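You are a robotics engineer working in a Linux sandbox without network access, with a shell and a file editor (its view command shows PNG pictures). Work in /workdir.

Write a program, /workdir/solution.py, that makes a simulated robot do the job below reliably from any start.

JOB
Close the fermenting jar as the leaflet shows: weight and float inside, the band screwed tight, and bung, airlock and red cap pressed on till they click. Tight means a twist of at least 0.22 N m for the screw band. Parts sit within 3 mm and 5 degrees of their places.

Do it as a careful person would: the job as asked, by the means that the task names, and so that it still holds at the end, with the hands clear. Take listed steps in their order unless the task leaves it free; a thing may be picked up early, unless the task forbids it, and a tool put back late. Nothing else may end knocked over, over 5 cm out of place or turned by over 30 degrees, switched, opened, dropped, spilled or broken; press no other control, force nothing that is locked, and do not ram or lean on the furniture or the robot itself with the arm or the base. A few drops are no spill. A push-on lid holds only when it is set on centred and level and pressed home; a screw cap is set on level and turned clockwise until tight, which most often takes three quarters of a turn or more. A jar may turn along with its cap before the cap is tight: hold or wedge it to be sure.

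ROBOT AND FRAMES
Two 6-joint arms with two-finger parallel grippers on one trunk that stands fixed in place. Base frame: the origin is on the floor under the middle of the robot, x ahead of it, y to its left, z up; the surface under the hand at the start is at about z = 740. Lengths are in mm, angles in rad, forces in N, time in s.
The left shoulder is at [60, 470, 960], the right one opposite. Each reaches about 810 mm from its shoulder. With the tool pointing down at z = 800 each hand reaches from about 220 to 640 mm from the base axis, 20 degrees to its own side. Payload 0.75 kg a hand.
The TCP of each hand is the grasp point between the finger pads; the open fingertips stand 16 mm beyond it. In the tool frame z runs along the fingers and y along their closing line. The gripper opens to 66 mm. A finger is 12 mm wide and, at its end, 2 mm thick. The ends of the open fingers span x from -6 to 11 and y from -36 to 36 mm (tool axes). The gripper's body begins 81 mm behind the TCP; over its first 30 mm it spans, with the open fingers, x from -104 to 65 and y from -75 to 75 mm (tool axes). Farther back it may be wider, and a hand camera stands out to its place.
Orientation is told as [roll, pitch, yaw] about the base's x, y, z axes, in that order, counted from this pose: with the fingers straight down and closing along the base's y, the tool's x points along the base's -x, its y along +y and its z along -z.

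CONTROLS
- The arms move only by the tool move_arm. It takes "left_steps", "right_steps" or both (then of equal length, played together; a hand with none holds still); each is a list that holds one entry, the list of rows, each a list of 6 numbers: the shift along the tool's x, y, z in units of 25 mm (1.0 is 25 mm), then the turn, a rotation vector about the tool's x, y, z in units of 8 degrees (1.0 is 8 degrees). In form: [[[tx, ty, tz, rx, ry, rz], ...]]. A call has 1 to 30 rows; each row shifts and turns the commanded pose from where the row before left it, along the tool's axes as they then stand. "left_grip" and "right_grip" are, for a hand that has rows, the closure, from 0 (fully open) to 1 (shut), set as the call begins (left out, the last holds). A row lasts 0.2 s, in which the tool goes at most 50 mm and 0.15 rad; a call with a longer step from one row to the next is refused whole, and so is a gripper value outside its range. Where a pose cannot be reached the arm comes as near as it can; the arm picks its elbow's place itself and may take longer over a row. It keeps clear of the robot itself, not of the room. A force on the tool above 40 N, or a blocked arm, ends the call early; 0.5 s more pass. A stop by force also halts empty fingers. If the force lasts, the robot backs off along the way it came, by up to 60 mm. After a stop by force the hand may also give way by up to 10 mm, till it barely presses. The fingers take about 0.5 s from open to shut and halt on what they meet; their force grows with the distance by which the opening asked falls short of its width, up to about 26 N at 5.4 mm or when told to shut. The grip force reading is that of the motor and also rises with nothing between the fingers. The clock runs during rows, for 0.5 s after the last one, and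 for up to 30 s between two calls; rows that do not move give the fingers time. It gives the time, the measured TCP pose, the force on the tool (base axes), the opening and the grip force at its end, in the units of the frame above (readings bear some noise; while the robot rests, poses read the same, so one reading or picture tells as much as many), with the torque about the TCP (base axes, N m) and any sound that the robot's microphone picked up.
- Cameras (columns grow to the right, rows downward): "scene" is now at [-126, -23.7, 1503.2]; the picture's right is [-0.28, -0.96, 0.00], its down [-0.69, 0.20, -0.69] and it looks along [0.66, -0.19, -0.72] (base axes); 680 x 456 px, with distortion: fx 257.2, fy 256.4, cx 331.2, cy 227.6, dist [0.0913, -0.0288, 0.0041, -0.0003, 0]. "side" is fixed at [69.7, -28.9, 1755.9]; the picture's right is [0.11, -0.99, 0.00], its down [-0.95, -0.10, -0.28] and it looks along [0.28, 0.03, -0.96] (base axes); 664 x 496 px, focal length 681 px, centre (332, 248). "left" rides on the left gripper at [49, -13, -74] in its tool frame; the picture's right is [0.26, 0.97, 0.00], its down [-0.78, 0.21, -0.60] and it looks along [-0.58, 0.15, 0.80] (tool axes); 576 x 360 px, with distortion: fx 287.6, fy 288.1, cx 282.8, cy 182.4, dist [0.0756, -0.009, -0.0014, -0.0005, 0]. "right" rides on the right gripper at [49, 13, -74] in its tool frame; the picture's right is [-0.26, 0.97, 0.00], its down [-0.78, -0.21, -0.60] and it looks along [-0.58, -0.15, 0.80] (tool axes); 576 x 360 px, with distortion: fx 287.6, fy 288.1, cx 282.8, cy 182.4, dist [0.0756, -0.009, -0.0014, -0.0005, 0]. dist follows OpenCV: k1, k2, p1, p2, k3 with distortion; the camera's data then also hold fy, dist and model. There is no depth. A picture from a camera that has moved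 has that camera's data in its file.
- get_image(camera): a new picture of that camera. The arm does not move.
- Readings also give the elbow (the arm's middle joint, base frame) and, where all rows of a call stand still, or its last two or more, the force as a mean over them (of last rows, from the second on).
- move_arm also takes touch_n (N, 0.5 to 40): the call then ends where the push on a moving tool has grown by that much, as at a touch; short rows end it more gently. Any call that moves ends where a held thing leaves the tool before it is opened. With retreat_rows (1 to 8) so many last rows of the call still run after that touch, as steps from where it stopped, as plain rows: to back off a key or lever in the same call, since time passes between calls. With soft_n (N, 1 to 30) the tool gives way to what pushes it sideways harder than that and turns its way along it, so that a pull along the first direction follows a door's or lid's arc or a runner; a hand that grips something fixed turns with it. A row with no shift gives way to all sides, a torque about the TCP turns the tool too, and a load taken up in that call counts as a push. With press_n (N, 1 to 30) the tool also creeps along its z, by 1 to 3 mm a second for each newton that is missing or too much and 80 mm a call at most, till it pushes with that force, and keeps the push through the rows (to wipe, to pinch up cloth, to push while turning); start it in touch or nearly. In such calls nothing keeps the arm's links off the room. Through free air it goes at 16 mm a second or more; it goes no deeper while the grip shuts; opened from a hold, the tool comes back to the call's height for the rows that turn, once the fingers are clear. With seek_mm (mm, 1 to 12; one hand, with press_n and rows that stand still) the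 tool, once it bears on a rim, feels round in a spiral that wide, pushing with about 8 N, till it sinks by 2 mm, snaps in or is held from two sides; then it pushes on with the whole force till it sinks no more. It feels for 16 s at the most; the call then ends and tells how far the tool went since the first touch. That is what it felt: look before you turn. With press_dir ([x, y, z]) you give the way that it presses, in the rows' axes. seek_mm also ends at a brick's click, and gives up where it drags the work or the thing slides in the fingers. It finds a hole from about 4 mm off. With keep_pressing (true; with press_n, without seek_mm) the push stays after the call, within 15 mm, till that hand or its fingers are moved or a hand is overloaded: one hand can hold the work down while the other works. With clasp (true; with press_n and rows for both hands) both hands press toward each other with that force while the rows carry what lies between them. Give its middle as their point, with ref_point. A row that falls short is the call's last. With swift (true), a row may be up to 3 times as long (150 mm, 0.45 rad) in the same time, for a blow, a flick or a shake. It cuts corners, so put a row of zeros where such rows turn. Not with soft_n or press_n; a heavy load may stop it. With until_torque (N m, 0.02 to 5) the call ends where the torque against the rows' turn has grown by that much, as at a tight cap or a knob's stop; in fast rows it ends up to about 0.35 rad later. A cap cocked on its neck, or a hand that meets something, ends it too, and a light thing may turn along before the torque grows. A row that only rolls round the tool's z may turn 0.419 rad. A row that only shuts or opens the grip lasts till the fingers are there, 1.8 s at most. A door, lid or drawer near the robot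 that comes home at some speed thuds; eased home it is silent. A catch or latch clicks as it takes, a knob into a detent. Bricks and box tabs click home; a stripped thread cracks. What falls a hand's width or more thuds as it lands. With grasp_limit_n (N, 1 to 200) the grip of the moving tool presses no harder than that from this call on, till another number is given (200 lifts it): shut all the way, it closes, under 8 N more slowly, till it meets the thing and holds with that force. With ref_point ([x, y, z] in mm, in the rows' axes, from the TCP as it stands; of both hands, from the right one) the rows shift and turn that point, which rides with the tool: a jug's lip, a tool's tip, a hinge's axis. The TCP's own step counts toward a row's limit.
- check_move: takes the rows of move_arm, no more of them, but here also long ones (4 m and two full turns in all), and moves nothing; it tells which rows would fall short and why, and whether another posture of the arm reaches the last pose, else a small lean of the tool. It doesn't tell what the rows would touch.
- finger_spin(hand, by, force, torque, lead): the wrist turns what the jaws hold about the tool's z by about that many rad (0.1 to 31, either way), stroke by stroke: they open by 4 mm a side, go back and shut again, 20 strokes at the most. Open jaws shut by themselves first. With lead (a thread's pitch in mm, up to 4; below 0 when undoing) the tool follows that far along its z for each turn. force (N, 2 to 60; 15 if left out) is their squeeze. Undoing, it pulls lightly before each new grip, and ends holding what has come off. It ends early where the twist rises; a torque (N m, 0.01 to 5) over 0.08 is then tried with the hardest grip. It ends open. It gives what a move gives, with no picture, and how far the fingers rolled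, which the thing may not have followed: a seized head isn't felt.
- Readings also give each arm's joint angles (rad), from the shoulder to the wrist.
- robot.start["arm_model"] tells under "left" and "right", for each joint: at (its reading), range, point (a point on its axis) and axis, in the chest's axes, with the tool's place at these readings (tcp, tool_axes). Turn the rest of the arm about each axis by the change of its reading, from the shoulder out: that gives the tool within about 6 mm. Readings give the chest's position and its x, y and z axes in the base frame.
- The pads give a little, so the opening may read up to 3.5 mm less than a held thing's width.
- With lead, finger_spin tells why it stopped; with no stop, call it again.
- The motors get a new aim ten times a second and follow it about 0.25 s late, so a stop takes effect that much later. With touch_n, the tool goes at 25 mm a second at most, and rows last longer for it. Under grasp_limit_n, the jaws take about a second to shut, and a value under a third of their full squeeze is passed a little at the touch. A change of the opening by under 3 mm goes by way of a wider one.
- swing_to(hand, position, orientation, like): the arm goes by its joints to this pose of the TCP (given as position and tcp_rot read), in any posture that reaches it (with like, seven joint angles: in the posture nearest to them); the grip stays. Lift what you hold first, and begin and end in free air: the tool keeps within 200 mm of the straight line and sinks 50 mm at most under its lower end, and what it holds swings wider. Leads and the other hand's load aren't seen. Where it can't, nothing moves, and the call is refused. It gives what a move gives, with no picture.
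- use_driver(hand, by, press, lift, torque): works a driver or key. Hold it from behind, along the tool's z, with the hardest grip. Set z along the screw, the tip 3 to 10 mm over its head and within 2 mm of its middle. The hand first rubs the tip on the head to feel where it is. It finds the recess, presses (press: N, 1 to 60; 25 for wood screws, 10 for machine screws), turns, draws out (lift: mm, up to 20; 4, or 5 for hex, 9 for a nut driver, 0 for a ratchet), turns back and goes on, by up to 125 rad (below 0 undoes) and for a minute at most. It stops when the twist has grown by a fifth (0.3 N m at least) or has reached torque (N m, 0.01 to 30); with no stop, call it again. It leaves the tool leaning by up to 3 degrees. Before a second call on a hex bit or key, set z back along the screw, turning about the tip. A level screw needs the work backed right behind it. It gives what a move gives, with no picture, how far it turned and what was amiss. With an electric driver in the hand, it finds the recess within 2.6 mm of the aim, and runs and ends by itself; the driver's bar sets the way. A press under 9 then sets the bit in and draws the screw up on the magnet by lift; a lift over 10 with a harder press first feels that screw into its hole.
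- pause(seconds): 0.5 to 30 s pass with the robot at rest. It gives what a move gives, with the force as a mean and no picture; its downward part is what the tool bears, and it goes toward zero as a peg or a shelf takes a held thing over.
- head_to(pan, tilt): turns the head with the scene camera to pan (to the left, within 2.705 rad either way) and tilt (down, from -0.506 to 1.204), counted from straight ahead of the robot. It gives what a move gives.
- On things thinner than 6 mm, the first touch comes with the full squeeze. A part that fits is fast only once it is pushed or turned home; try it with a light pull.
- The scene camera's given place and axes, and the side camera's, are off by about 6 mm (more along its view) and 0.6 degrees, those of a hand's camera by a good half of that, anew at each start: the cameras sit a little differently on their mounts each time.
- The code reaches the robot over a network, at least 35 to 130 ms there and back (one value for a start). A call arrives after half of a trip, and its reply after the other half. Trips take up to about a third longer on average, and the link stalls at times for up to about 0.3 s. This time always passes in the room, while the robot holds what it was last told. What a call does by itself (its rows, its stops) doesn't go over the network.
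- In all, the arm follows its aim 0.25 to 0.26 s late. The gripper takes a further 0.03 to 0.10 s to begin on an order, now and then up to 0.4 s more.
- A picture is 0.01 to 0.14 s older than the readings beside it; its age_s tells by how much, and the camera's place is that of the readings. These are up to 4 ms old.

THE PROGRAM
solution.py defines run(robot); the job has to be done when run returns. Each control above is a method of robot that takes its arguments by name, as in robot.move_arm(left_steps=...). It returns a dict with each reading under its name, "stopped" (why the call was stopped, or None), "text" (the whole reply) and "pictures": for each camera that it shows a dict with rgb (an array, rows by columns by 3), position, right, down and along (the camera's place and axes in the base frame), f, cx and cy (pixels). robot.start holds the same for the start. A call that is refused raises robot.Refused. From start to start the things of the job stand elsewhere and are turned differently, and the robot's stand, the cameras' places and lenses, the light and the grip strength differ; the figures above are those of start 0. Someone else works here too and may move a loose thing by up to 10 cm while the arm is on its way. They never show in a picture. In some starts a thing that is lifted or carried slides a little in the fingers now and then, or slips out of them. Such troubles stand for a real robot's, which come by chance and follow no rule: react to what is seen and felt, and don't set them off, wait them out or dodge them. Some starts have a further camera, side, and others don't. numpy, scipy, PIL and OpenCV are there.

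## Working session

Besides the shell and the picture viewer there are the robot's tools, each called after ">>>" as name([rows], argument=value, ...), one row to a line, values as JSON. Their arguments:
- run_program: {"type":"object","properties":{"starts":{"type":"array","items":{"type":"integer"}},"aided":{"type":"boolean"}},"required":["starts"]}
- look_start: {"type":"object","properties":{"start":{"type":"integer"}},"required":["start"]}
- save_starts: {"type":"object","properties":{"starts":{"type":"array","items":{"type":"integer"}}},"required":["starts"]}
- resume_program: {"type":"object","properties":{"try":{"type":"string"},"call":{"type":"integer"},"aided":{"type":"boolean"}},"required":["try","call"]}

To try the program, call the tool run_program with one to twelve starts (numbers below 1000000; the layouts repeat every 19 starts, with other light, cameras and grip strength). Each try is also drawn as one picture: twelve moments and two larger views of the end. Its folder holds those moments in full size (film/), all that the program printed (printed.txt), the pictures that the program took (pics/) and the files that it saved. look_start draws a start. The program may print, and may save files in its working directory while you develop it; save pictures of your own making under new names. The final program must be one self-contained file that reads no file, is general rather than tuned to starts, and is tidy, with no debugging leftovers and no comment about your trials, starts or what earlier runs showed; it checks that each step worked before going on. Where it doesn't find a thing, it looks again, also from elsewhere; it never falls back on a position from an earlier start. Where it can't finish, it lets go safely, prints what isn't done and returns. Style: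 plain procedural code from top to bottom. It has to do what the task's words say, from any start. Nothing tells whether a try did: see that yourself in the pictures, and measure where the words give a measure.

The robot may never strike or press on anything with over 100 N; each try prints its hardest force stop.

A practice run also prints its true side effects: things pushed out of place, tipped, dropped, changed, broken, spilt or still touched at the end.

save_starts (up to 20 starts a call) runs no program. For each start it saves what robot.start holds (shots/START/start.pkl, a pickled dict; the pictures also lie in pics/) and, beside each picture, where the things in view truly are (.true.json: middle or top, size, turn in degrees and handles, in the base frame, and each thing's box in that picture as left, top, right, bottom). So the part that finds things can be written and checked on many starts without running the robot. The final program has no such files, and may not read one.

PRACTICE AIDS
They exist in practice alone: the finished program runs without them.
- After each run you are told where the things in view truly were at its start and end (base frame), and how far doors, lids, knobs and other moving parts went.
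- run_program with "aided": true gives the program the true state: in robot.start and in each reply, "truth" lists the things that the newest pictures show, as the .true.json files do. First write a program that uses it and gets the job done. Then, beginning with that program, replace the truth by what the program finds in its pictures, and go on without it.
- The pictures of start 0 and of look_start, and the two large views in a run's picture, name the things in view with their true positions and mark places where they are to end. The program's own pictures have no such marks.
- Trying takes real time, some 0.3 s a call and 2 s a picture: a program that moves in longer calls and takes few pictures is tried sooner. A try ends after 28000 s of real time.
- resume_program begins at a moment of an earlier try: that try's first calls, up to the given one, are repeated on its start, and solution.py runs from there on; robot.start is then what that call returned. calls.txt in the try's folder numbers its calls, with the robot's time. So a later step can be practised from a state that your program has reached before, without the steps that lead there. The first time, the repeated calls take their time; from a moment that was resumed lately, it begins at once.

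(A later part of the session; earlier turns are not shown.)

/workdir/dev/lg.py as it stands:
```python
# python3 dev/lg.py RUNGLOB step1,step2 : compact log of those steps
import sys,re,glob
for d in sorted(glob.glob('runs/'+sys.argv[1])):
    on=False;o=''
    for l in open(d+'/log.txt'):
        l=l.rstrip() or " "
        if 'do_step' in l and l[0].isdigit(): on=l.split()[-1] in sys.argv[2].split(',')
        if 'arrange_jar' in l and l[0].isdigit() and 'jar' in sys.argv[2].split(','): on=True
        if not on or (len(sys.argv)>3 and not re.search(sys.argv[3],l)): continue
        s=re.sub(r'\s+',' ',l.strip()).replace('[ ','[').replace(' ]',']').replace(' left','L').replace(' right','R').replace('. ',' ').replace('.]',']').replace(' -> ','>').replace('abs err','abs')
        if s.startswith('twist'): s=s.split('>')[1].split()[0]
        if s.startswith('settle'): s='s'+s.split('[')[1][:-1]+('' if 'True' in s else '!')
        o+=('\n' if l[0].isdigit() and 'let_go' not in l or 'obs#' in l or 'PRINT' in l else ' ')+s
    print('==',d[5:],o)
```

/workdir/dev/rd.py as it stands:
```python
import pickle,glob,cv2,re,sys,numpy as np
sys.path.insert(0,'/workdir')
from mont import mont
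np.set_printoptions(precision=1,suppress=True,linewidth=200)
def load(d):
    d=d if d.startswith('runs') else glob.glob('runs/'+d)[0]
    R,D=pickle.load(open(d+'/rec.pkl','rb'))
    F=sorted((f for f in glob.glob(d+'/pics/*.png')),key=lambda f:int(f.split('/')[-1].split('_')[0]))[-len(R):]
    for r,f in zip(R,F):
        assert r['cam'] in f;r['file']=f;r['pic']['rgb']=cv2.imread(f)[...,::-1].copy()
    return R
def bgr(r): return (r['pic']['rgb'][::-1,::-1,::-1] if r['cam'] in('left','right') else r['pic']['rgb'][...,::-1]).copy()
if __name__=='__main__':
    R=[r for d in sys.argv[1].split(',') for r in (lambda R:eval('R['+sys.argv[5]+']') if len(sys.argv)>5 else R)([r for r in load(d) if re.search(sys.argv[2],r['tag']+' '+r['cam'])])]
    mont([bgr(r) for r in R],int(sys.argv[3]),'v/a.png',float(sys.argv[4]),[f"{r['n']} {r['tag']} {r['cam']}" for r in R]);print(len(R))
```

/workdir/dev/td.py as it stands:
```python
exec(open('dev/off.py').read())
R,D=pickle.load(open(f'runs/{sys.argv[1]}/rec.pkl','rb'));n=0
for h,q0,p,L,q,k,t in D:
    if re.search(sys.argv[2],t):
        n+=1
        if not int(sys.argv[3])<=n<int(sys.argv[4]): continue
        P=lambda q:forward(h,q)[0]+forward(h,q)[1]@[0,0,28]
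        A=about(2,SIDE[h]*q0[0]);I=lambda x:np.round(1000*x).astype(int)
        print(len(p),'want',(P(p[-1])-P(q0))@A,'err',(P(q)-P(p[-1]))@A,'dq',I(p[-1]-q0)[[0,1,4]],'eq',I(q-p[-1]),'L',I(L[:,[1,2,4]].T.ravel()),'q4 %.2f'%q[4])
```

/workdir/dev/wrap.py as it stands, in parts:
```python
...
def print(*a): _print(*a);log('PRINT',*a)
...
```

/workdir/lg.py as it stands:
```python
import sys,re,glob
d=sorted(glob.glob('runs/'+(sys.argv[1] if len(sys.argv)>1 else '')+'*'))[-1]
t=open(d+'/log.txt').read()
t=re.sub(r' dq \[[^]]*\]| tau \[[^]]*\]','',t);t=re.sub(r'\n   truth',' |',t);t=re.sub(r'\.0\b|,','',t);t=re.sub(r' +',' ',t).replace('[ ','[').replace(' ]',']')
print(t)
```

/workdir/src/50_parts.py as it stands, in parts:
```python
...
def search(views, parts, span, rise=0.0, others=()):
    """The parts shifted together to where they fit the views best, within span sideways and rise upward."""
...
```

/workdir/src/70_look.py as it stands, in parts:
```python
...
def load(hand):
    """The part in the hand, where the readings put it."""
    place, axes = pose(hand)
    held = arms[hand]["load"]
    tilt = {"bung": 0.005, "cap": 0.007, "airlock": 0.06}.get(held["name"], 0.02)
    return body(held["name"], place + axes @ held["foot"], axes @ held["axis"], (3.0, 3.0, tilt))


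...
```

```bash
cd /workdir && python3 dev/lg.py '045*' screwing | cut -c1-330; cat dev/off.py
```

```text
== 045_start0 
219 #152 do_step screwing
219 #152 touch_bandL -2.90
obs#157 ja77 we70 li69 ba81 band-lid [-0.3 0.4 -2.4] tilt [-0 -0] TRUE [0 0 -2] tilt 0 abs [-0.5 -0.7 -0.3] s1 lowerL>4.60 [4] [0.4 0.1 1.9] 0.03 0.01 0.08 0.05 0.07 0.08 0.01 -0.07 -0.02
260 #173 touch_bandL -2.90
obs#178 ja77 we62 li64 ba80 band-lid [-0.5 0.1 -6.1] tilt [-0 0] TRUE [0 0 -5] tilt 0 abs [0 -0.9 0] s4 lowerL>4.37 [5] [-2.8 4.5 1.8] 0.04 -0.01 0.07 0.05 0.04 0.03 0.05 0.03 0.04 0.06 0.27 0.36 0.30 0.31 0.27 0.31 0.30 0.22 0.27 0.28 0.26 0.05 -0.00
321 #212 touch_bandL -2.90
obs#217 ja58 we61 li34 ba26 band-lid [4.9 -5.8 -6.1] tilt [-0 0] TRUE [0 1 -7] tilt 0 abs [6.5 5.9 -2.6] s2 lowerL>3.18 [7] [0.4 -0.8 3.3] -0.01 -0.03 0.27 0.40 0.33 0.15 0.12
357 #235 is_seatedL band
PRINT Trouble: the jar is not where it should be
365 #240 take_stock
374 #242 survey () find jar [275 77 739.9] ax [-0.0, 0.0, 1.0] m 0.65 c 0.50 mid [274.7 77 807.4] TRUE [275.0, 77.0, 807.0] t0
384 #247 arrange_jar best_place>([275 77 739.9] None None) [0]
384 #247 do_step screwing
384 #247 touch_bandL -2.90
obs#252 ja87 we68 li48 ba86 band-lid [-0.4 0.7 -8.3] tilt [-0.1 -0] TRUE [0 0 -7] tilt 0 abs [0.2 -1.6 0.5] s1 lowerL>4.76 [5] [0.2 -1.1 2.7] 0.02 0.02 0.18 0.20 0.20 0.23 -0.11 -0.18 -0.07
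426 #269 touch_bandL -2.90
PRINT Trouble: the jar is not where it should be
439 #274 take_stock
452 #278 survey () find jar [245.6 109.1 740.2] ax [-0.0, 0.0, 1.0] m 0.74 c 0.56 mid [245.4 109.1 807.7] TRUE [245.0, 108.0, 807.0] t0
463 #283 arrange_jar best_place>([245.6 109.1 740.2] None None) [0]
463 #283 do_step screwing
463 #283 touch_bandL -2.90
obs#288 ja84 we63 li47 ba88 band-lid [-0.2 0.3 -7.9] tilt [-0.1 -0] TRUE [0 0 -7] tilt 0 abs [-0.1 -0.2 0.4] s2 lowerL>4.27 [4] [-3.1 4.4 3.8] 0.05 0.00 0.19 0.21 0.24 0.21 -0.03 -0.15 -0.10
505 #305 touch_bandL -2.90
PRINT Trouble: the jar is not where it should be
518 #310 take_stock
531 #314 survey () find jar [218.5 136.2 740.1] ax [-0.0, 0.0, 1.0] m 0.63 c 0.53 mid [218.2 136.2 807.6] TRUE [218.0, 135.0, 807.0] t0
542 #319 arrange_jar best_place>([218.5 136.2 740.1] None None) [0]
542 #319 do_step screwing
542 #319 touch_bandL -2.90
obs#324 ja65 we71 li48 ba88 band-lid [-0.6 0.5 -8.2] tilt [-0 -0] TRUE [0 0 -7] tilt 0 abs [0.5 -1.1 0.6] s4 lowerL>4.48 [4] [-1.8 2.5 5.5] 0.01 0.03 0.21 0.25 0.30 0.15 -0.02 -0.05 -0.05
586 #343 touch_bandL -2.90
obs#348 ja41 we71 li38 ba86 band-lid [-1.2 2.8 -7.2] tilt [-0 -0.1] TRUE [0 0 -7] tilt 0 abs [0.4 -3.4 -0.7] s1 lowerL>4.73 [4] [-2.3 2.2 4.7] -0.06 -0.05 0.15 0.28 0.25 0.16 0.24 0.14 0.15 0.26 0.48 0.21 0.12 0.24 0.16 0.21 0.22 0.33 0.33 0.09 0.07
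640 #376 is_seatedL band
obs#380 ja44 we55 li80 ba84 band-lid [0 -0.4 -7.4] tilt [-0.2 0.1] TRUE [0 0 -7] tilt 0 abs [-0.6 1.1 -0.9]
== 045_start1 
255 #172 do_step screwing
255 #172 touch_bandL -2.90
obs#177 ja82 we75 li53 ba76 band-lid [-0.4 0.9 -2.6] tilt [0 -0.1] TRUE [-1 1 -2] tilt 0 abs [0.9 -1.7 -0.9] s1 lowerL>4.81 [4] [0 0.6 0.7] -0.01 -0.00 0.02 0.06 0.07 -0.01 0.02 -0.03 0.00
294 #193 touch_bandL -2.90
obs#198 ja83 we70 li40 ba78 band-lid [-0.2 0.8 -5.7] tilt [0 -0.1] TRUE [0 1 -6] tilt 0 abs [1.4 -1.2 -1.1] s3 lowerL>4.64 [3] [0.2 -0.9 2] -0.01 0.00 0.05 0.08 0.04 0.06 0.05 0.06 0.05 0.18 0.39 0.39 0.11 0.02
338 #220 is_seatedL band
obs#225 ja72 we75 li58 ba86 band-lid [0.1 -0 -7.8] tilt [-0.3 0.1] TRUE [0 1 -7] tilt 0 abs [1 -0.2 -1]
== 045_start3 
259 #173 do_step screwing
259 #173 touch_bandL -2.90
obs#178 ja83 we70 li71 ba74 band-lid [-0.5 0.3 -3] tilt [0 0.1] TRUE [0 0 -2] tilt 0 abs [3.1 -5.9 1] s3 lowerL>3.83 [4] [1.7 -2.2 4.1] 0.03 0.03 0.06 0.05 0.10 0.07 0.09 -0.04 0.02
303 #196 touch_bandL -2.90
obs#201 ja84 we69 li67 ba82 band-lid [-0.5 0.3 -6.1] tilt [0.1 -0] TRUE [-1 0 -6] tilt 0 abs [3.1 -6 0.6] s2 lowerL>3.94 [5] [-0.1 0.7 4.8] -0.00 0.02 0.06 0.05 0.07 0.04 0.05 0.07 0.05 0.13 0.41 0.46 0.13 0.02
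349 #224 is_seatedL band
obs#229 ja76 we68 li76 ba85 band-lid [0.1 -0.1 -7.5] tilt [-0.2 0.2] TRUE [0 0 -7] tilt 0 abs [2.4 -4.5 -0.9]
== 045_start5 
313 #216 do_step screwing
313 #216 touch_bandL -2.90
obs#221 ja89 we83 li65 ba77 band-lid [-0.5 -0.1 -2.4] tilt [0.1 0] TRUE [0 -1 -2] tilt 0 abs [4.1 -1.3 0.8] s2 lowerL>3.82 [3] [5.1 -5.3 3.4] 0.01 -0.00 0.08 0.07 0.06 0.08 0.05 -0.10 -0.04
354 #237 touch_bandL -2.90
obs#242 ja84 we78 li64 ba80 band-lid [-0.4 -0.1 -6] tilt [0.1 -0] TRUE [0 -1 -6] tilt 0 abs [3.8 -1 0.7] s8! lowerL>13.79 [2] [-10.4 11.4 -2.9] 0.00 -0.00 0.04 0.05 0.06 0.06 0.04 -0.01 0.03 0.14 0.17 0.15 0.16 0.18 0.20 0.18 0.14 0.18 0.20 0.21 0.21 -0.00 -0.02
417 #277 touch_bandL -2.90
obs#282 ja64 we75 li44 ba42 band-lid [4.2 5 -10.3] tilt [-0 0] TRUE [-1 0 -7] tilt 0 abs [6.1 -0.9 -0.2] s1 lowerL>5.71 [5] [-3.6 3.7 1.4] -0.07 -0.07 0.31 0.29 0.38 0.39 0.15 0.06
452 #298 is_seatedL band
PRINT Trouble: the jar is not where it should be
458 #302 take_stock
466 #304 survey () find jar [383.6 66.1 740.7] ax [-0.0, -0.0, 1.0] m 0.70 c 0.54 mid [383.5 66.1 808.2] TRUE [380.0, 65.0, 807.0] t0
477 #309 arrange_jar best_place>([383.6 66.1 740.7] None None) [0]
477 #309 do_step screwing
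477 #309 touch_bandL -2.90
obs#314 ja88 we63 li57 ba83 band-lid [-0.5 0.6 -7.7] tilt [0.1 -0] TRUE [0 0 -7] tilt 0 abs [4.1 -1 1.1] s4 lowerL>4.00 [6] [2 -2.7 2.3] 0.02 0.00 0.34 0.26 0.25 0.26 0.19 0.05 0.00
524 #335 touch_bandL -2.90
obs#340 ja82 we56 li47 ba46 band-lid [5.6 6.2 -11.5] tilt [-0 0] TRUE [0 -1 -7] tilt 0 abs [3.9 -1.3 1.6] s4 lowerL>5.01 [4] [-0.9 1.9 2.4] -0.03 -0.02 0.22 0.24 0.32 0.33 0.40 0.15 0.06
562 #359 is_seatedL band
PRINT Trouble: the jar is not where it should be
568 #363 take_stock
576 #365 survey () find jar [347.6 72.4 740.4] ax [-0.0, 0.0, 1.0] m 0.74 c 0.54 mid [347.4 72.4 807.9] TRUE [344.0, 71.0, 807.0] t0
587 #370 arrange_jar best_place>([347.6 72.4 740.4] None None) [0]
587 #370 do_step screwing
587 #370 touch_bandL -2.90
obs#375 ja86 we68 li63 ba85 band-lid [-0.6 0.2 -7.3] tilt [0 -0.1] TRUE [0 0 -7] tilt 0 abs [4.1 -0.1 0.9] s4 lowerL>3.63 [5] [1.2 -1.2 2.8] 0.02 0.03 0.22 0.26 0.26 0.23 -0.00 -0.18 -0.07
633 #395 touch_bandL -2.90
PRINT Trouble: the jar is not where it should be
646 #400 take_stock
659 #404 survey () find jar [315.4 97.3 740.6] ax [-0.0, 0.0, 1.0] m 0.78 c 0.56 mid [315.3 97.4 808.1] TRUE [312.0, 96.0, 807.0] t0
669 #409 arrange_jar best_place>([315.4 97.3 740.6] None None) [0]
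669 #409 do_step screwing
669 #409 touch_bandL -2.90
obs#414 ja89 we70 li63 ba85 band-lid [-0.4 0.7 -7.7] tilt [0 -0.1] TRUE [0 0 -7] tilt 0 abs [3.5 -0.7 1] s1 lowerL>4.09 [5] [-0.7 1.4 4.9] 0.01 -0.01 0.25 0.22 0.26 0.20 -0.09 -0.13 -0.05
712 #431 touch_bandL -2.90
PRINT Trouble: the jar is not where it should be
724 #436 take_stock
736 #439 survey () find jar [282.6 113.3 740.3] ax [-0.0, 0.0, 1.0] m 0.72 c 0.51 mid [282.5 113.4 807.8] TRUE [279.0, 112.0, 807.0] t0
746 #444 arrange_jar best_place>([282.6 113.3 740.3] None None) [0]
746 #444 do_step screwing
746 #444 touch_bandL -2.90
obs#449 ja88 we71 li58 ba87 band-lid [0 0.3 -7.8] tilt [-0 -0.1] TRUE [1 0 -7] tilt 0 abs [4.3 0.2 0.8] s4 lowerL>4.28 [5] [-0.6 0.8 4.6] -0.02 -0.04 0.28 0.30 0.36 0.16 0.26 0.05 0.02
792 #469 touch_bandL -2.90
obs#474 ja79 we57 li67 ba86 band-lid [-0.2 0.6 -7.3] tilt [-0 -0.1] TRUE [0 0 -7] tilt 0 abs [3.6 -0.5 0.3] s8! lowerL>4.79 [4] [0.6 1.1 7.7] -0.04 -0.06 0.28 0.40 0.35 0.14 0.13
833 #495 is_seatedL band
obs#499 ja80 we67 li77 ba86 band-lid [0 0 -7.4] tilt [-0.1 0] TRUE [0 0 -7] tilt 0 abs [3.3 1.3 -0.4]
== 045_start6 
232 #163 do_step screwing
232 #163 touch_bandL -2.90
obs#168 ja80 we79 li68 ba78 band-lid [0.3 0.4 -3] tilt [0.1 0] TRUE [1 0 -2] tilt 0 abs [-3.7 -3.6 1.1] s3 lowerL>3.76 [4] [2.4 -4.2 3.8] 0.02 0.02 0.11 0.07 0.11 0.06 0.08 -0.08 -0.04
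274 #186 touch_bandL -2.90
obs#191 ja72 we69 li70 ba84 band-lid [0.3 0.3 -6.6] tilt [-0 0] TRUE [1 0 -6] tilt 0 abs [-3.9 -3.3 0.8] s3 lowerL>4.04 [5] [0.3 -1 5.2] -0.00 -0.03 0.06 0.09 0.04 0.02 0.07 0.05 0.04 0.15 0.44 0.36 0.03 -0.02
320 #215 is_seatedL band
obs#219 ja75 we75 li75 ba87 band-lid [0.4 -0.1 -7.2] tilt [-0.2 0] TRUE [1 -1 -7] tilt 0 abs [-4.1 -2.3 -0.6]
== 045_start8 
268 #177 do_step screwing
268 #177 touch_bandL -2.90
obs#182 ja86 we78 li64 ba79 band-lid [-0.4 0.1 -2.3] tilt [0 0] TRUE [0 0 -2] tilt 0 abs [5 -3 -1.8] s8! lowerL>5.79 [4] [-8.9 9.1 -1.8] -0.03 -0.03 0.03 0.07 0.04 0.01 0.09 -0.07 -0.05
316 #205 touch_bandL -2.90
obs#210 ja83 we76 li61 ba77 band-lid [-0.6 0.1 -5.7] tilt [0 0] TRUE [0 0 -5] tilt 0 abs [5.8 -4 -1.3] s8! lowerL>5.28 [6] [0.1 0.2 2.3] -0.08 -0.02 0.05 0.04 -0.00 0.04 0.05 0.01 0.00 0.05 0.18 0.31 0.22 0.25 0.21 0.24 0.21 0.32 0.23 0.24 0.24 0.07 -0.04
383 #249 touch_bandL -2.90
obs#254 ja85 we75 li55 ba87 band-lid [-0.5 0.6 -7.7] tilt [0 -0] TRUE [0 1 -7] tilt 0 abs [5.8 -3.3 -0.7] s3 lowerL>4.80 [4] [-2 2.9 -0.3] -0.03 -0.05 0.26 0.24 0.31 0.32 0.37 0.31 0.27 0.39 0.36 0.11 -0.02
426 #276 is_seatedL band
obs#281 ja51 we58 li36 ba22 band-lid [7.5 0.5 -10.7] tilt [-0 -0.2] TRUE [1 0 -7] tilt 0 abs [10.4 -1.7 -3.9]
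PRINT dev: screw failed the band is not screwed down tight
exec(open('dev/rd.py').read().split("if __name__")[0])
import time;load_run=load
for f in sorted(glob.glob('src/*.py')): exec(compile(open(f).read(),f,'exec'))
class Mock:
    def get_image(s,camera): return dict(pictures={camera:s.r['pic']})
    def head_to(s,**k): return link['reply']
link['gap']=np.zeros(3)
def use(r): link.update(robot=Mock(),reply=r['last'],clicks=0,pops=0);link['robot'].r=r
def vw(r):
    use(r);v=look(r['cam']);v['rec']=r;return v
def restore(r):
    for d,s in zip((arms,board,things),pickle.loads(pickle.dumps(r['state']))): d.clear();d.update(s)
    done[:]=r['state'][3] if len(r['state'])>3 else []
    for a in arms.values():
        if isinstance(a['mount'],tuple): u,_,v=np.linalg.svd(a['mount'][1]);a['mount']=dict(place=a['mount'][0],axes=u@v)
def overlay(v,X,k=3,box=None,col=(0,255,0),im=None,shade=False):
    if im is None:
        im=v['rec']['pic']['rgb'][...,::-1].copy()
        if shade: im[...,2]=np.maximum(im[...,2],(1-v['free'])*110)
        im=cv2.resize(im,None,fx=k,fy=k,interpolation=cv2.INTER_CUBIC)
    uv=project(v,X)
    for p in uv: cv2.circle(im,tuple(np.round((p+0.5)*k-0.5).astype(int).tolist()),0 if k<2 else 1,col,-1)
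    if box:
        m=((uv.min(0)+uv.max(0))/2*k).astype(int);im=cv2.getRectSubPix(im,box if isinstance(box,tuple) else (box,box),(float(m[0]),float(m[1])))
    return im
def flip(im): return im[::-1,::-1].copy()
```

```bash
cd /workdir && python3 dev/td.py 045_start5 'insert.*airlock' 0 24 | cut -c1-220; echo; python3 dev/td.py 045_start5 'touch_band' 8 28 | cut -c1-220
```

```text
2 want [ 36.2   5.1 -14.1] err [-3.3 -2.3 -1.2] dq [ -14   89 -207] eq [ 8 -7 10 -9  1  7] L [ 12  12 -10 -10   8   8] q4 0.47
1 want [ 3.4  2.4 -5.8] err [-1.6 -0.3  0.7] dq [ -8  20 -21] eq [-1 -6  5  6  1 -9] L [ 12  12 -10 -10   8   8] q4 0.45
1 want [ 1.7  0.1 -5.7] err [-2.6  1.3 -0.5] dq [  1  17 -12] eq [  0  -7  10 -15  -3  21] L [ 12  12 -10 -10   7   8] q4 0.44
1 want [ 2.3 -1.   0.6] err [-1.9  0.5 -1.5] dq [ -1   3 -13] eq [  2  -3   7 -13  -2  14] L [ 12  12 -10 -10   8   8] q4 0.42
1 want [ 1.7 -0.5  1.2] err [-1.7  0.9 -2. ] dq [-2  0 -9] eq [  1   0   6 -15  -2  17] L [ 12  12 -10 -10   8   8] q4 0.41
1 want [ 1.5 -0.9  2.3] err [-1.8 -0.6  1. ] dq [-1 -3 -8] eq [ 1 -8  5  3  1 -7] L [ 12  12 -10 -10   8   8] q4 0.40
1 want [ 1.6  0.7 -0.9] err [-2.3 -0.7 -0.6] dq [ -1   5 -10] eq [ 1 -5  6  4  2 -7] L [ 12  12 -10 -10   8   8] q4 0.40
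1 want [2.2 0.7 0.6] err [-1.1  0.  -0.4] dq [ -1   3 -12] eq [ 1 -2  2 -4  2  7] L [ 12  12 -10 -10   7   7] q4 0.39
1 want [ 1.1 -0.1  0.8] err [-1.3  0.8 -1.3] dq [-1  0 -6] eq [  2   0   3 -18   2  23] L [ 12  12 -10 -10   6   7] q4 0.38
1 want [ 1.2 -0.7  0.9] err [-0.8  0.2 -1.1] dq [-2  0 -6] eq [  2  -1   6 -15  -6  19] L [ 12  12 -10 -10   5   6] q4 0.37
2 want [ 1.3 -0.7 12.5] err [-5.3  0.4 -3.1] dq [ -2   8 158] eq [  2  -8  15 -10   3  10] L [ 12  12 -10 -10   7   8] q4 0.53
1 want [ 5.2 -0.4 -3.8] err [-2.3  0.4 -2.3] dq [ -2  18 -30] eq [ 1 -1  7 -9  0  8] L [ 12  12 -10 -10   7   6] q4 0.50
1 want [ 2.3 -0.4 -2.7] err [-2.4 -0.3 -1.4] dq [ -1  11 -14] eq [  5  -4   8 -18  -1  19] L [ 12  12 -10 -10   7   7] q4 0.49
1 want [2.2 0.1 1.5] err [-1.6 -1.3 -1.8] dq [ -5   0 -12] eq [ 4  0  4 -6  1  8] L [ 12  12 -10 -10   7   7] q4 0.48
1 want [1.5 1.6 1.7] err [-1.3 -0.9  0.5] dq [-5 -2 -8] eq [ 4 -6  7 -5 -4  3] L [ 12  12 -10 -10   7   6] q4 0.46
1 want [ 1.1  0.9 -0.4] err [-2.8 -1.  -2. ] dq [-4  3 -6] eq [ 4 -3  8 -5  1  3] L [ 12  12 -10 -10   8   7] q4 0.46
1 want [2.6 1.  1.8] err [-1.2 -0.  -1.7] dq [ -4   0 -14] eq [  3   0   5 -14  -2  15] L [ 12  12 -10 -10   8   7] q4 0.44
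1 want [1.1 0.  2. ] err [-1.9 -0.6 -0.1] dq [-3 -3 -5] eq [ 1 -6  8  0 -2 -1] L [ 12  12 -10 -10   8   8] q4 0.44
1 want [1.7 0.6 0.1] err [-2.7 -0.3 -1.8] dq [ -1   3 -10] eq [ 1 -3  7  0  3 -1] L [ 12  12 -10 -10   8   8] q4 0.43
1 want [2.5 0.  1.8] err [-2.   1.5 -1.6] dq [  0   0 -13] eq [  0  -1   3 -15   6  20] L [ 12  12 -10 -10   7   7] q4 0.42
2 want [ 3.7 -1.2 13.8] err [-3.8  1.9 -3.5] dq [ -1   4 115] eq [-4 -4 15 -2 -5 -3] L [ 12  12 -10 -10   4   6] q4 0.53
1 want [ 3.7 -1.9 -3.4] err [-1.4  1.7 -0.4] dq [  4  14 -21] eq [-4 -4  7 -2 -4 -1] L [ 12  12 -10 -10   5   8] q4 0.51
1 want [ 1.5 -1.7 -4.6] err [-1.3 -0.3  0.2] dq [  4  14 -10] eq [  5  -6   8 -19  -6  24] L [ 12  12 -10 -10   7   8] q4 0.49

1 want [-0.5 -0.  -3. ] err [0.5 0.1 2.7] dq [-1  6  0] eq [ 0 -3 -3 -1  3  1] L [ 3  4 -9 -7  0  2] q4 1.46
1 want [-0.7 -0.  -4.5] err [1.7 0.1 4.3] dq [-1  8  0] eq [ 0 -7 -1 -1 -3  1] L [ 3  4 -9 -7  0  2] q4 1.45
1 want [-4.3 -0.5  7.1] err [1.8 0.3 1.6] dq [ 0  0 45] eq [  0   3 -10  -1   3  -4] L [-1  2 -9 -7  1  3] q4 1.52
2 want [-1.8 -0.3 -5.6] err [ 3.1 -0.4  8. ] dq [  0  -1 -15] eq [  1  -8 -13   0   3  -6] L [-2  1 -3 -4  0  2] q4 1.50
1 want [ -3.3   0.7 -24. ] err [-0.   0.5 -1. ] dq [ -1  15 -51] eq [ 0  4 -4 -2  3 -4] L [ 2  3  1  4 -1  1] q4 1.46
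1 want [-0.1 -0.5 -6. ] err [0.1 0.4 1.6] dq [ 0 11 -3] eq [ 0  1 -6 -1  7 -4] L [ 1  1  2  6 -2  1] q4 1.46
1 want [-0.2 -0.4 -1.6] err [1.6 0.4 3.2] dq [0 3 0] eq [  0   3 -17  -1  11  -4] L [ 1  0  2  6 -5 -1] q4 1.47
1 want [-1.6 -0.4 -3.1] err [-0.6  0.3 -2.1] dq [0 6 5] eq [ 0  6 -3 -1  4 -4] L [ 0 -1  2  6 -5 -1] q4 1.48
1 want [ 0.3 -0.3  2.1] err [ 1.3 -0.4  0.7] dq [ 0 -4  0] eq [ 1  3 -8 -2  2 -2] L [-2 -5  2  6 -6 -2] q4 1.48
1 want [-1.1  0.4 -0.7] err [0.4 0.3 1.4] dq [-1  1  4] eq [ 0 -1 -2 -1  1 -2] L [-3 -5  2  6 -6 -2] q4 1.49
1 want [-0.2 -0.  -1.4] err [0.5 0.1 0.1] dq [-1  3  0] eq [ 0  2 -4  0  2 -4] L [-3 -5  2  6 -6 -3] q4 1.49
1 want [-0.7 -0.4  0. ] err [0.2 0.5 1.5] dq [1 0 3] eq [-1  0 -6  1  6 -4] L [-3 -6  2  6 -6 -3] q4 1.50
1 want [-0.3 -0.5 -1.6] err [1.8 0.1 4.9] dq [1 3 0] eq [  0  -3 -11   0   5  -2] L [-3 -6  2  6 -7 -5] q4 1.50
1 want [-1.9  0.  -3. ] err [1.4 0.  3.2] dq [0 6 6] eq [ 0 -2 -7  0  3 -2] L [-2 -4  2  6 -7 -5] q4 1.51
1 want [-1.4  0.  -4.4] err [ 1.8 -0.1  4.2] dq [0 8 3] eq [  0  -2 -11   0   6  -2] L [-2 -4  2  6 -7 -5] q4 1.52
1 want [-2.7  0.3  4.5] err [3.4 0.3 0.4] dq [ -1 -34 -29] eq [  0   6 -12  -1  -3  -2] L [-5 -5  2  6 -8 -7] q4 1.51
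2 want [-3.4 -0.3 -4.4] err [ 0.6 -0.8  2.4] dq [ 0 -5 -9] eq [  3 -10   9  -3 -10  -1] L [-8 -7  6 10 -7 -6] q4 1.49
2 want [ -8.7  -2.1 -23.2] err [ 0.8 -1.4  1. ] dq [  3 -14 -79] eq [ 3  2 -7 -1  4 -2] L [-3 -4  3  4 -3 -4] q4 1.41
1 want [-1.3  1.4 -7.9] err [ 0.5 -0.4 -0.3] dq [-3 15  0] eq [ 1  0  1 -1 -4 -1] L [-4 -5  5  8 -4 -5] q4 1.41
1 want [-0.5  0.4 -3. ] err [ 0.8 -0.2  2.2] dq [-1  6  0] eq [ 1 -5  2 -1 -4 -1] L [-4 -4  5  8 -4 -5] q4 1.41
```

```bash
cd /workdir && cat > /tmp/a.py <<'E'
exec(open('dev/off.py').read())
for s in sys.argv[1:]:
    R,D=pickle.load(open(f'runs/045_start{s}/rec.pkl','rb'));last={}
    print('==',s)
    for h,q0,p,L,q,k,t in D:
        if last.get(h)!=t and re.search('insert|touch|pick|press',t):
            print(h[0],t[:22].ljust(22),np.round(1000*L[:,[0,1,2,4]].T.ravel()).astype(int),np.round(q,2).tolist())
        last[h]=t
E
python3 /tmp/a.py 5 1
```

```text
== 5
l pick left jar          [-2 -2  0  1 -3  1 -2 -1] [0.53, 0.12, 2.06, 0.02, 0.48, 0.02]
l pick left weight       [ 0 -2 -2  2 -3  3 -1 -1] [1.09, 0.86, 1.1, 0.01, 0.74, 0.03]
l insert left weight     [-1 -1 -6 -2 -3  5  0  1] [0.84, 0.38, 1.6, 0.0, 0.71, 0.04]
l pick left weight       [-1 -1 -2  2 -5  3 -1  3] [0.84, 0.49, 1.46, 0.0, 0.85, 0.02]
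l insert left weight     [-1 -1 -1  0 -3  2 -1  2] [0.84, 0.43, 1.47, 0.01, 0.89, 0.04]
r pick right lid         [ 1  0  2  2 -5  1 -2  1] [0.79, 0.53, 1.86, -0.0, 0.18, -0.02]
r insert right lid       [ 1 -2  2  2 -3  2 -1  1] [0.97, 0.67, 1.15, 0.02, 0.71, -0.04]
r pick right band        [ 3 -1 -4 -3 -5 -2  5  3] [0.67, 0.41, 2.02, 0.02, 0.22, -0.04]
r insert right band      [ 0 -2  1  1 -2 -1  4  1] [0.97, 0.75, 0.98, 0.03, 0.91, -0.03]
r touch_band left        [ 1  0  1  3 -6 -2  4  1] [0.98, -0.03, 2.13, 0.02, 0.55, -0.04]
l touch_band left        [ 0 -1  2  2 -6  0 -3  0] [0.84, 0.68, 0.98, 0.0, 1.49, 0.03]
l touch_band left        [-2 -3 -1  2 -9 -7  1  3] [0.84, 0.7, 0.93, 0.01, 1.52, -2.75]
l touch_band left        [ 0 -1 -5 -5  2  6 -8 -7] [0.84, 0.71, 0.93, 0.01, 1.51, -2.75]
r touch_band left        [ 1 -3  0  1 -3 -1  4  1] [1.02, -0.09, 2.2, 0.03, 0.54, -0.05]
l touch_band left        [-2 -4 -2 -4  2  7 -3 -1] [0.89, 0.6, 1.12, 0.01, 1.43, 0.04]
l touch_band left        [-1 -2 -1 -3 -1  0  5  5] [0.89, 0.61, 1.11, 0.01, 1.43, -2.74]
r touch_band left        [ 4 -1  0 -1  1  3  1 -3] [1.07, -0.13, 2.25, 0.03, 0.54, -0.05]
l touch_band left        [-2 -2  0 -2 -8 -4  5  5] [0.94, 0.51, 1.29, 0.01, 1.36, 0.04]
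l touch_band left        [-1 -2 -1 -2 -3 -1  8  5] [0.94, 0.51, 1.29, 0.01, 1.36, -2.75]
r touch_band left        [  1  -6   5   5 -10  -4   2   2] [1.14, -0.09, 2.21, 0.02, 0.54, -0.04]
l touch_band left        [ 3  2  3  3 -4 -7  4  1] [0.97, 0.37, 1.51, 0.0, 1.27, 0.03]
l touch_band left        [ 0 -1  0  0 -2 -5  7  3] [0.97, 0.38, 1.51, 0.0, 1.27, -2.74]
r touch_band left        [ 2 -6  2  2 -6  0  2  1] [1.19, -0.1, 2.21, 0.02, 0.54, -0.05]
l touch_band left        [ 8 -1 11 12 -9 -9  2 -5] [1.01, 0.27, 1.67, 0.01, 1.21, 0.01]
l touch_band left        [  1  -6  12  12 -10 -10   7   2] [1.01, 0.28, 1.66, 0.01, 1.22, -2.74]
r pick right bung        [ 1 -5  3  3 -9 -2  0  1] [1.09, 0.53, 1.92, 0.0, 0.11, -0.03]
r insert right bung      [ 1 -5  2  3 -7 -1  1  3] [1.2, 0.54, 1.34, 0.02, 0.65, -0.04]
l pick left airlock      [  7  -2  12  12 -10 -10   4   4] [0.71, 0.39, 1.88, 0.01, 0.38, 0.03]
l insert left airlock    [  5  -6  12  12 -10 -10   8   8] [1.02, -0.12, 2.17, -0.0, 0.47, 0.04]
l pick left airlock      [  3  -2  12  12 -10 -10   8   8] [1.06, 0.8, 1.04, 0.0, 0.82, 0.12]
l insert left airlock    [ -1  -2  12  12 -10 -10   8   7] [1.01, -0.16, 2.29, 0.04, 0.27, 0.02]
l press_by_sides bung    [ -1  -2  12  12 -10 -10   6   6] [1.02, -0.27, 2.26, -0.0, 0.36, 0.07]
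r press_by_sides bung    [ 4 -3  4  5 -5 -2 -2  0] [1.21, 0.0, 1.82, 0.02, 0.83, -0.04]
r pick right float       [ -3  -5   9   5 -10  -9   3   4] [0.83, 0.25, 2.27, -0.02, 0.04, 0.0]
r insert right float     [ -2  -6   7   5 -10 -10   2   4] [1.2, 0.5, 1.09, 0.03, 0.95, -0.05]
r pick right cap         [ -2  -4   8   5 -10 -10   8   5] [0.58, 0.22, 2.53, 0.0, -0.19, -0.03]
r insert right cap       [  0  -6   9   3 -10 -10   6   4] [1.2, 0.51, 1.16, 0.03, 0.86, -0.04]
r press_cap              [ -2  -6   9   7 -10 -10   8   4] [1.2, -0.01, 1.82, 0.03, 0.85, -0.05]
l press_cap              [ -2  -3  12  12 -10 -10   5   3] [1.02, -0.22, 2.06, 0.01, 0.83, 0.03]
== 1
l pick left jar          [ 0  0 -2  0 -4 -1  2  1] [0.53, 0.46, 1.53, 0.07, 0.68, -0.06]
r pick right weight      [ 1  1  2  6 -9 -2  0  3] [1.08, 0.52, 1.75, -0.01, 0.39, 0.01]
r insert right weight    [-2 -2  0  2 -4  1 -4 -2] [1.16, 0.57, 1.26, -0.01, 0.8, 0.01]
r pick right lid         [-2  0  2  3 -4  2 -4 -3] [0.96, 0.65, 1.57, -0.01, 0.39, 0.01]
r insert right lid       [-3 -3  2 -1 -3  4 -3 -3] [1.16, 0.52, 1.37, -0.01, 0.69, 0.01]
l pick left band         [ 1  3 -1 -2  4  4 -3 -5] [1.0, 0.92, 1.02, 0.07, 0.72, -0.07]
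l insert left band       [ 2  2 -2 -1  8  6 -2 -4] [0.99, 0.15, 1.98, 0.08, 0.51, -0.08]
r touch_band left        [  0  -2   2   2 -10   1   2   3] [1.16, -0.19, 2.31, -0.02, 0.49, 0.02]
l touch_band left        [ 0 -1  1  1  5  3 -5 -3] [0.99, 0.41, 1.43, 0.07, 1.32, -0.06]
l touch_band left        [ 1  1 -2 -3  3  3 -4 -2] [0.99, 0.42, 1.42, 0.07, 1.33, -2.84]
l pick left bung         [ 2  0  4  9 -5 -5 -7 -5] [0.71, 0.57, 1.78, 0.08, 0.32, -0.08]
l insert left bung       [ 0  0  9 12 -4 -3 -7 -5] [0.99, 0.12, 1.97, 0.08, 0.54, -0.07]
l pick left airlock      [ 4  1  8 10 -7 -7 -5 -5] [0.69, 0.85, 1.03, 0.08, 0.79, -0.06]
l insert left airlock    [-2 -3  4  6 -2 -1 -2 -2] [0.99, 0.08, 1.88, 0.08, 0.69, -0.1]
r pick right float       [ 1  0  1  0 -8  1  1  1] [1.01, 0.35, 2.02, -0.03, 0.24, 0.03]
r insert right float     [ 0 -1  2  3 -3  4 -3 -5] [1.16, 0.48, 1.08, -0.01, 1.04, -0.01]
r pick right cap         [ 0  1  1  4  1  7 -6 -6] [0.82, 0.26, 2.34, -0.06, 0.01, 0.06]
r insert right cap       [-1 -3 -1  2  1  7 -7 -7] [1.16, 0.47, 1.19, -0.01, 0.93, 0.01]
r press_cap              [ 0  1  2  2 -2  4 -3 -5] [1.16, -0.09, 1.91, -0.01, 0.79, 0.01]
l press_cap              [ 1 -3  2 -1 -1  1 -7 -4] [0.99, -0.1, 1.91, 0.07, 0.85, -0.07]
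```

```bash
cd /workdir && cat > /tmp/a.py <<'E'
exec(open('dev/off.py').read())
R,D=pickle.load(open(f'runs/045_start5/rec.pkl','rb'))
L=[d for d in D if d[0]=='left']
k=[i for i,d in enumerate(L) if d[3][0,1]>0.0105][0]
for h,q0,p,Ld,q,kw,t in L[k-16:k+3]:
    print(t[:18].ljust(18),np.round(q0,2).tolist(),'->',np.round(p[-1],2).tolist(),'eq',np.round(1000*(q-p[-1])).astype(int),np.round(1000*Ld[:,[0,1,2,4]].T.ravel()).astype(int))
E
python3 /tmp/a.py; grep -n TEXT runs/045_start*/log.txt | cut -c1-260 | awk -F'TEXT' '{print $2}' | sed 's/[0-9.]\+/N/g' | sort | uniq -c | sort -rn | head
```

```text
survey             [0.98, -0.11, 1.99, 0.01, 1.08, 0.02] -> [0.14, -0.42, 2.01, 0.01, 1.36, 0.03] eq [ 0 -7  5 -2  4  0] [ 1  2  1 -1 -1 -5  5  2]
touch_band left    [0.14, -0.42, 2.01, 0.01, 1.37, 0.03] -> [0.97, 0.38, 1.51, 0.01, 1.27, 0.03] eq [ 6 -1 -2 -3  2  1] [ 3  2  3  3 -4 -7  4  1]
touch_band left    [0.97, 0.37, 1.51, 0.0, 1.27, 0.03] -> [0.97, 0.38, 1.52, 0.01, 1.26, 2.93] eq [ 3  3  4 -2 -7 -1] [ 1  0  3  3 -3 -6  4  0]
touch_band left    [0.97, 0.38, 1.52, 0.01, 1.25, 2.93] -> [0.97, 0.4, 1.54, 0.01, 1.22, 2.93] eq [ 1  1 -7 -4 -1  3] [ 0 -1  2  2 -4 -9  6  1]
touch_band left    [0.97, 0.4, 1.53, 0.0, 1.22, 2.93] -> [0.97, 0.42, 1.53, 0.01, 1.23, 2.93] eq [ 2  0  0 -4  1 -1] [ 0 -1  2  1 -2 -5  7  2]
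touch_band left    [0.97, 0.42, 1.53, 0.0, 1.23, 2.93] -> [0.97, 0.42, 1.53, 0.01, 1.23, 2.93] eq [ 2 -4  1 -3 -3 -1] [ 0 -1  2  1 -2 -5  7  1]
touch_band left    [0.97, 0.42, 1.53, 0.01, 1.22, 2.93] -> [0.97, 0.43, 1.53, 0.01, 1.22, 2.93] eq [ 1 -1  0 -1 -3 -1] [ 0 -1  2  1 -2 -5  7  1]
touch_band left    [0.97, 0.42, 1.53, 0.01, 1.22, 2.93] -> [0.97, 0.43, 1.53, 0.01, 1.22, 2.93] eq [ 1 -3 -4 -1 -1 -2] [ 0 -1  2  1 -2 -5  7  1]
touch_band left    [0.97, 0.43, 1.53, 0.01, 1.22, 2.93] -> [0.97, 0.43, 1.53, 0.01, 1.23, 2.93] eq [ 1 -5 -3 -1 -1 -2] [ 0 -1  2  1 -2 -5  7  1]
touch_band left    [0.97, 0.43, 1.52, 0.01, 1.22, 2.93] -> [0.97, 0.44, 1.52, 0.01, 1.23, 2.93] eq [  1 -11   1  -3  -5   1] [ 0 -1  2  1 -2 -5  7  1]
do_step screwing   [0.97, 0.43, 1.52, 0.0, 1.22, -2.74] -> [0.96, 0.37, 1.52, 0.01, 1.23, -2.74] eq [ 3  4  1 -2 -4 -1] [ 0 -1  2  1 -2 -5  7  1]
touch_band left    [0.97, 0.38, 1.53, 0.01, 1.23, -2.74] -> [0.97, 0.38, 1.5, 0.01, 1.27, -2.74] eq [ 2 -2  9 -3 -2 -3] [ 0 -1  0  0 -2 -5  7  3]
touch_band left    [0.97, 0.38, 1.51, 0.0, 1.27, -2.74] -> [0.97, 0.38, 1.51, 0.01, 1.26, 2.93] eq [-1 -4 -1 -1 -1 -2] [ 0 -1  1  1 -8 -7  8  4]
take_stock         [0.97, 0.38, 1.51, 0.01, 1.26, 2.93] -> [0.14, -0.42, 2.01, 0.01, 1.36, 0.03] eq [-14 -12   0   2   6 -12] [ 1 -1  2  3 -7 -7  8  4]
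survey             [0.13, -0.43, 2.01, 0.01, 1.37, 0.02] -> [1.02, -0.24, 2.13, 0.01, 1.07, 0.03] eq [14 -7  8 -5  5  7] [ 8  3  8  7 -7 -7  7  1]
survey             [1.03, -0.24, 2.13, 0.0, 1.07, 0.04] -> [0.14, -0.42, 2.01, 0.01, 1.36, 0.03] eq [ -8  -3  -2   2  13 -14] [  5  -3  10  10 -10 -10   5   0]
touch_band left    [0.13, -0.42, 2.01, 0.01, 1.37, 0.02] -> [1.01, 0.28, 1.66, 0.01, 1.22, 0.02] eq [ 0 -4  9  0 -6 -3] [ 8 -1 11 12 -9 -9  2 -5]
touch_band left    [1.01, 0.27, 1.67, 0.01, 1.21, 0.01] -> [1.01, 0.28, 1.67, 0.01, 1.2, 2.93] eq [ 4  2 -1 -1  0 -2] [  8  -1  12  12 -10 -10   3  -2]
touch_band left    [1.01, 0.28, 1.67, 0.01, 1.2, 2.93] -> [1.01, 0.3, 1.69, 0.01, 1.17, 2.93] eq [ 7 -4  5  0 -2  1] [  7  -3  11  11 -10 -10   4  -2]
```

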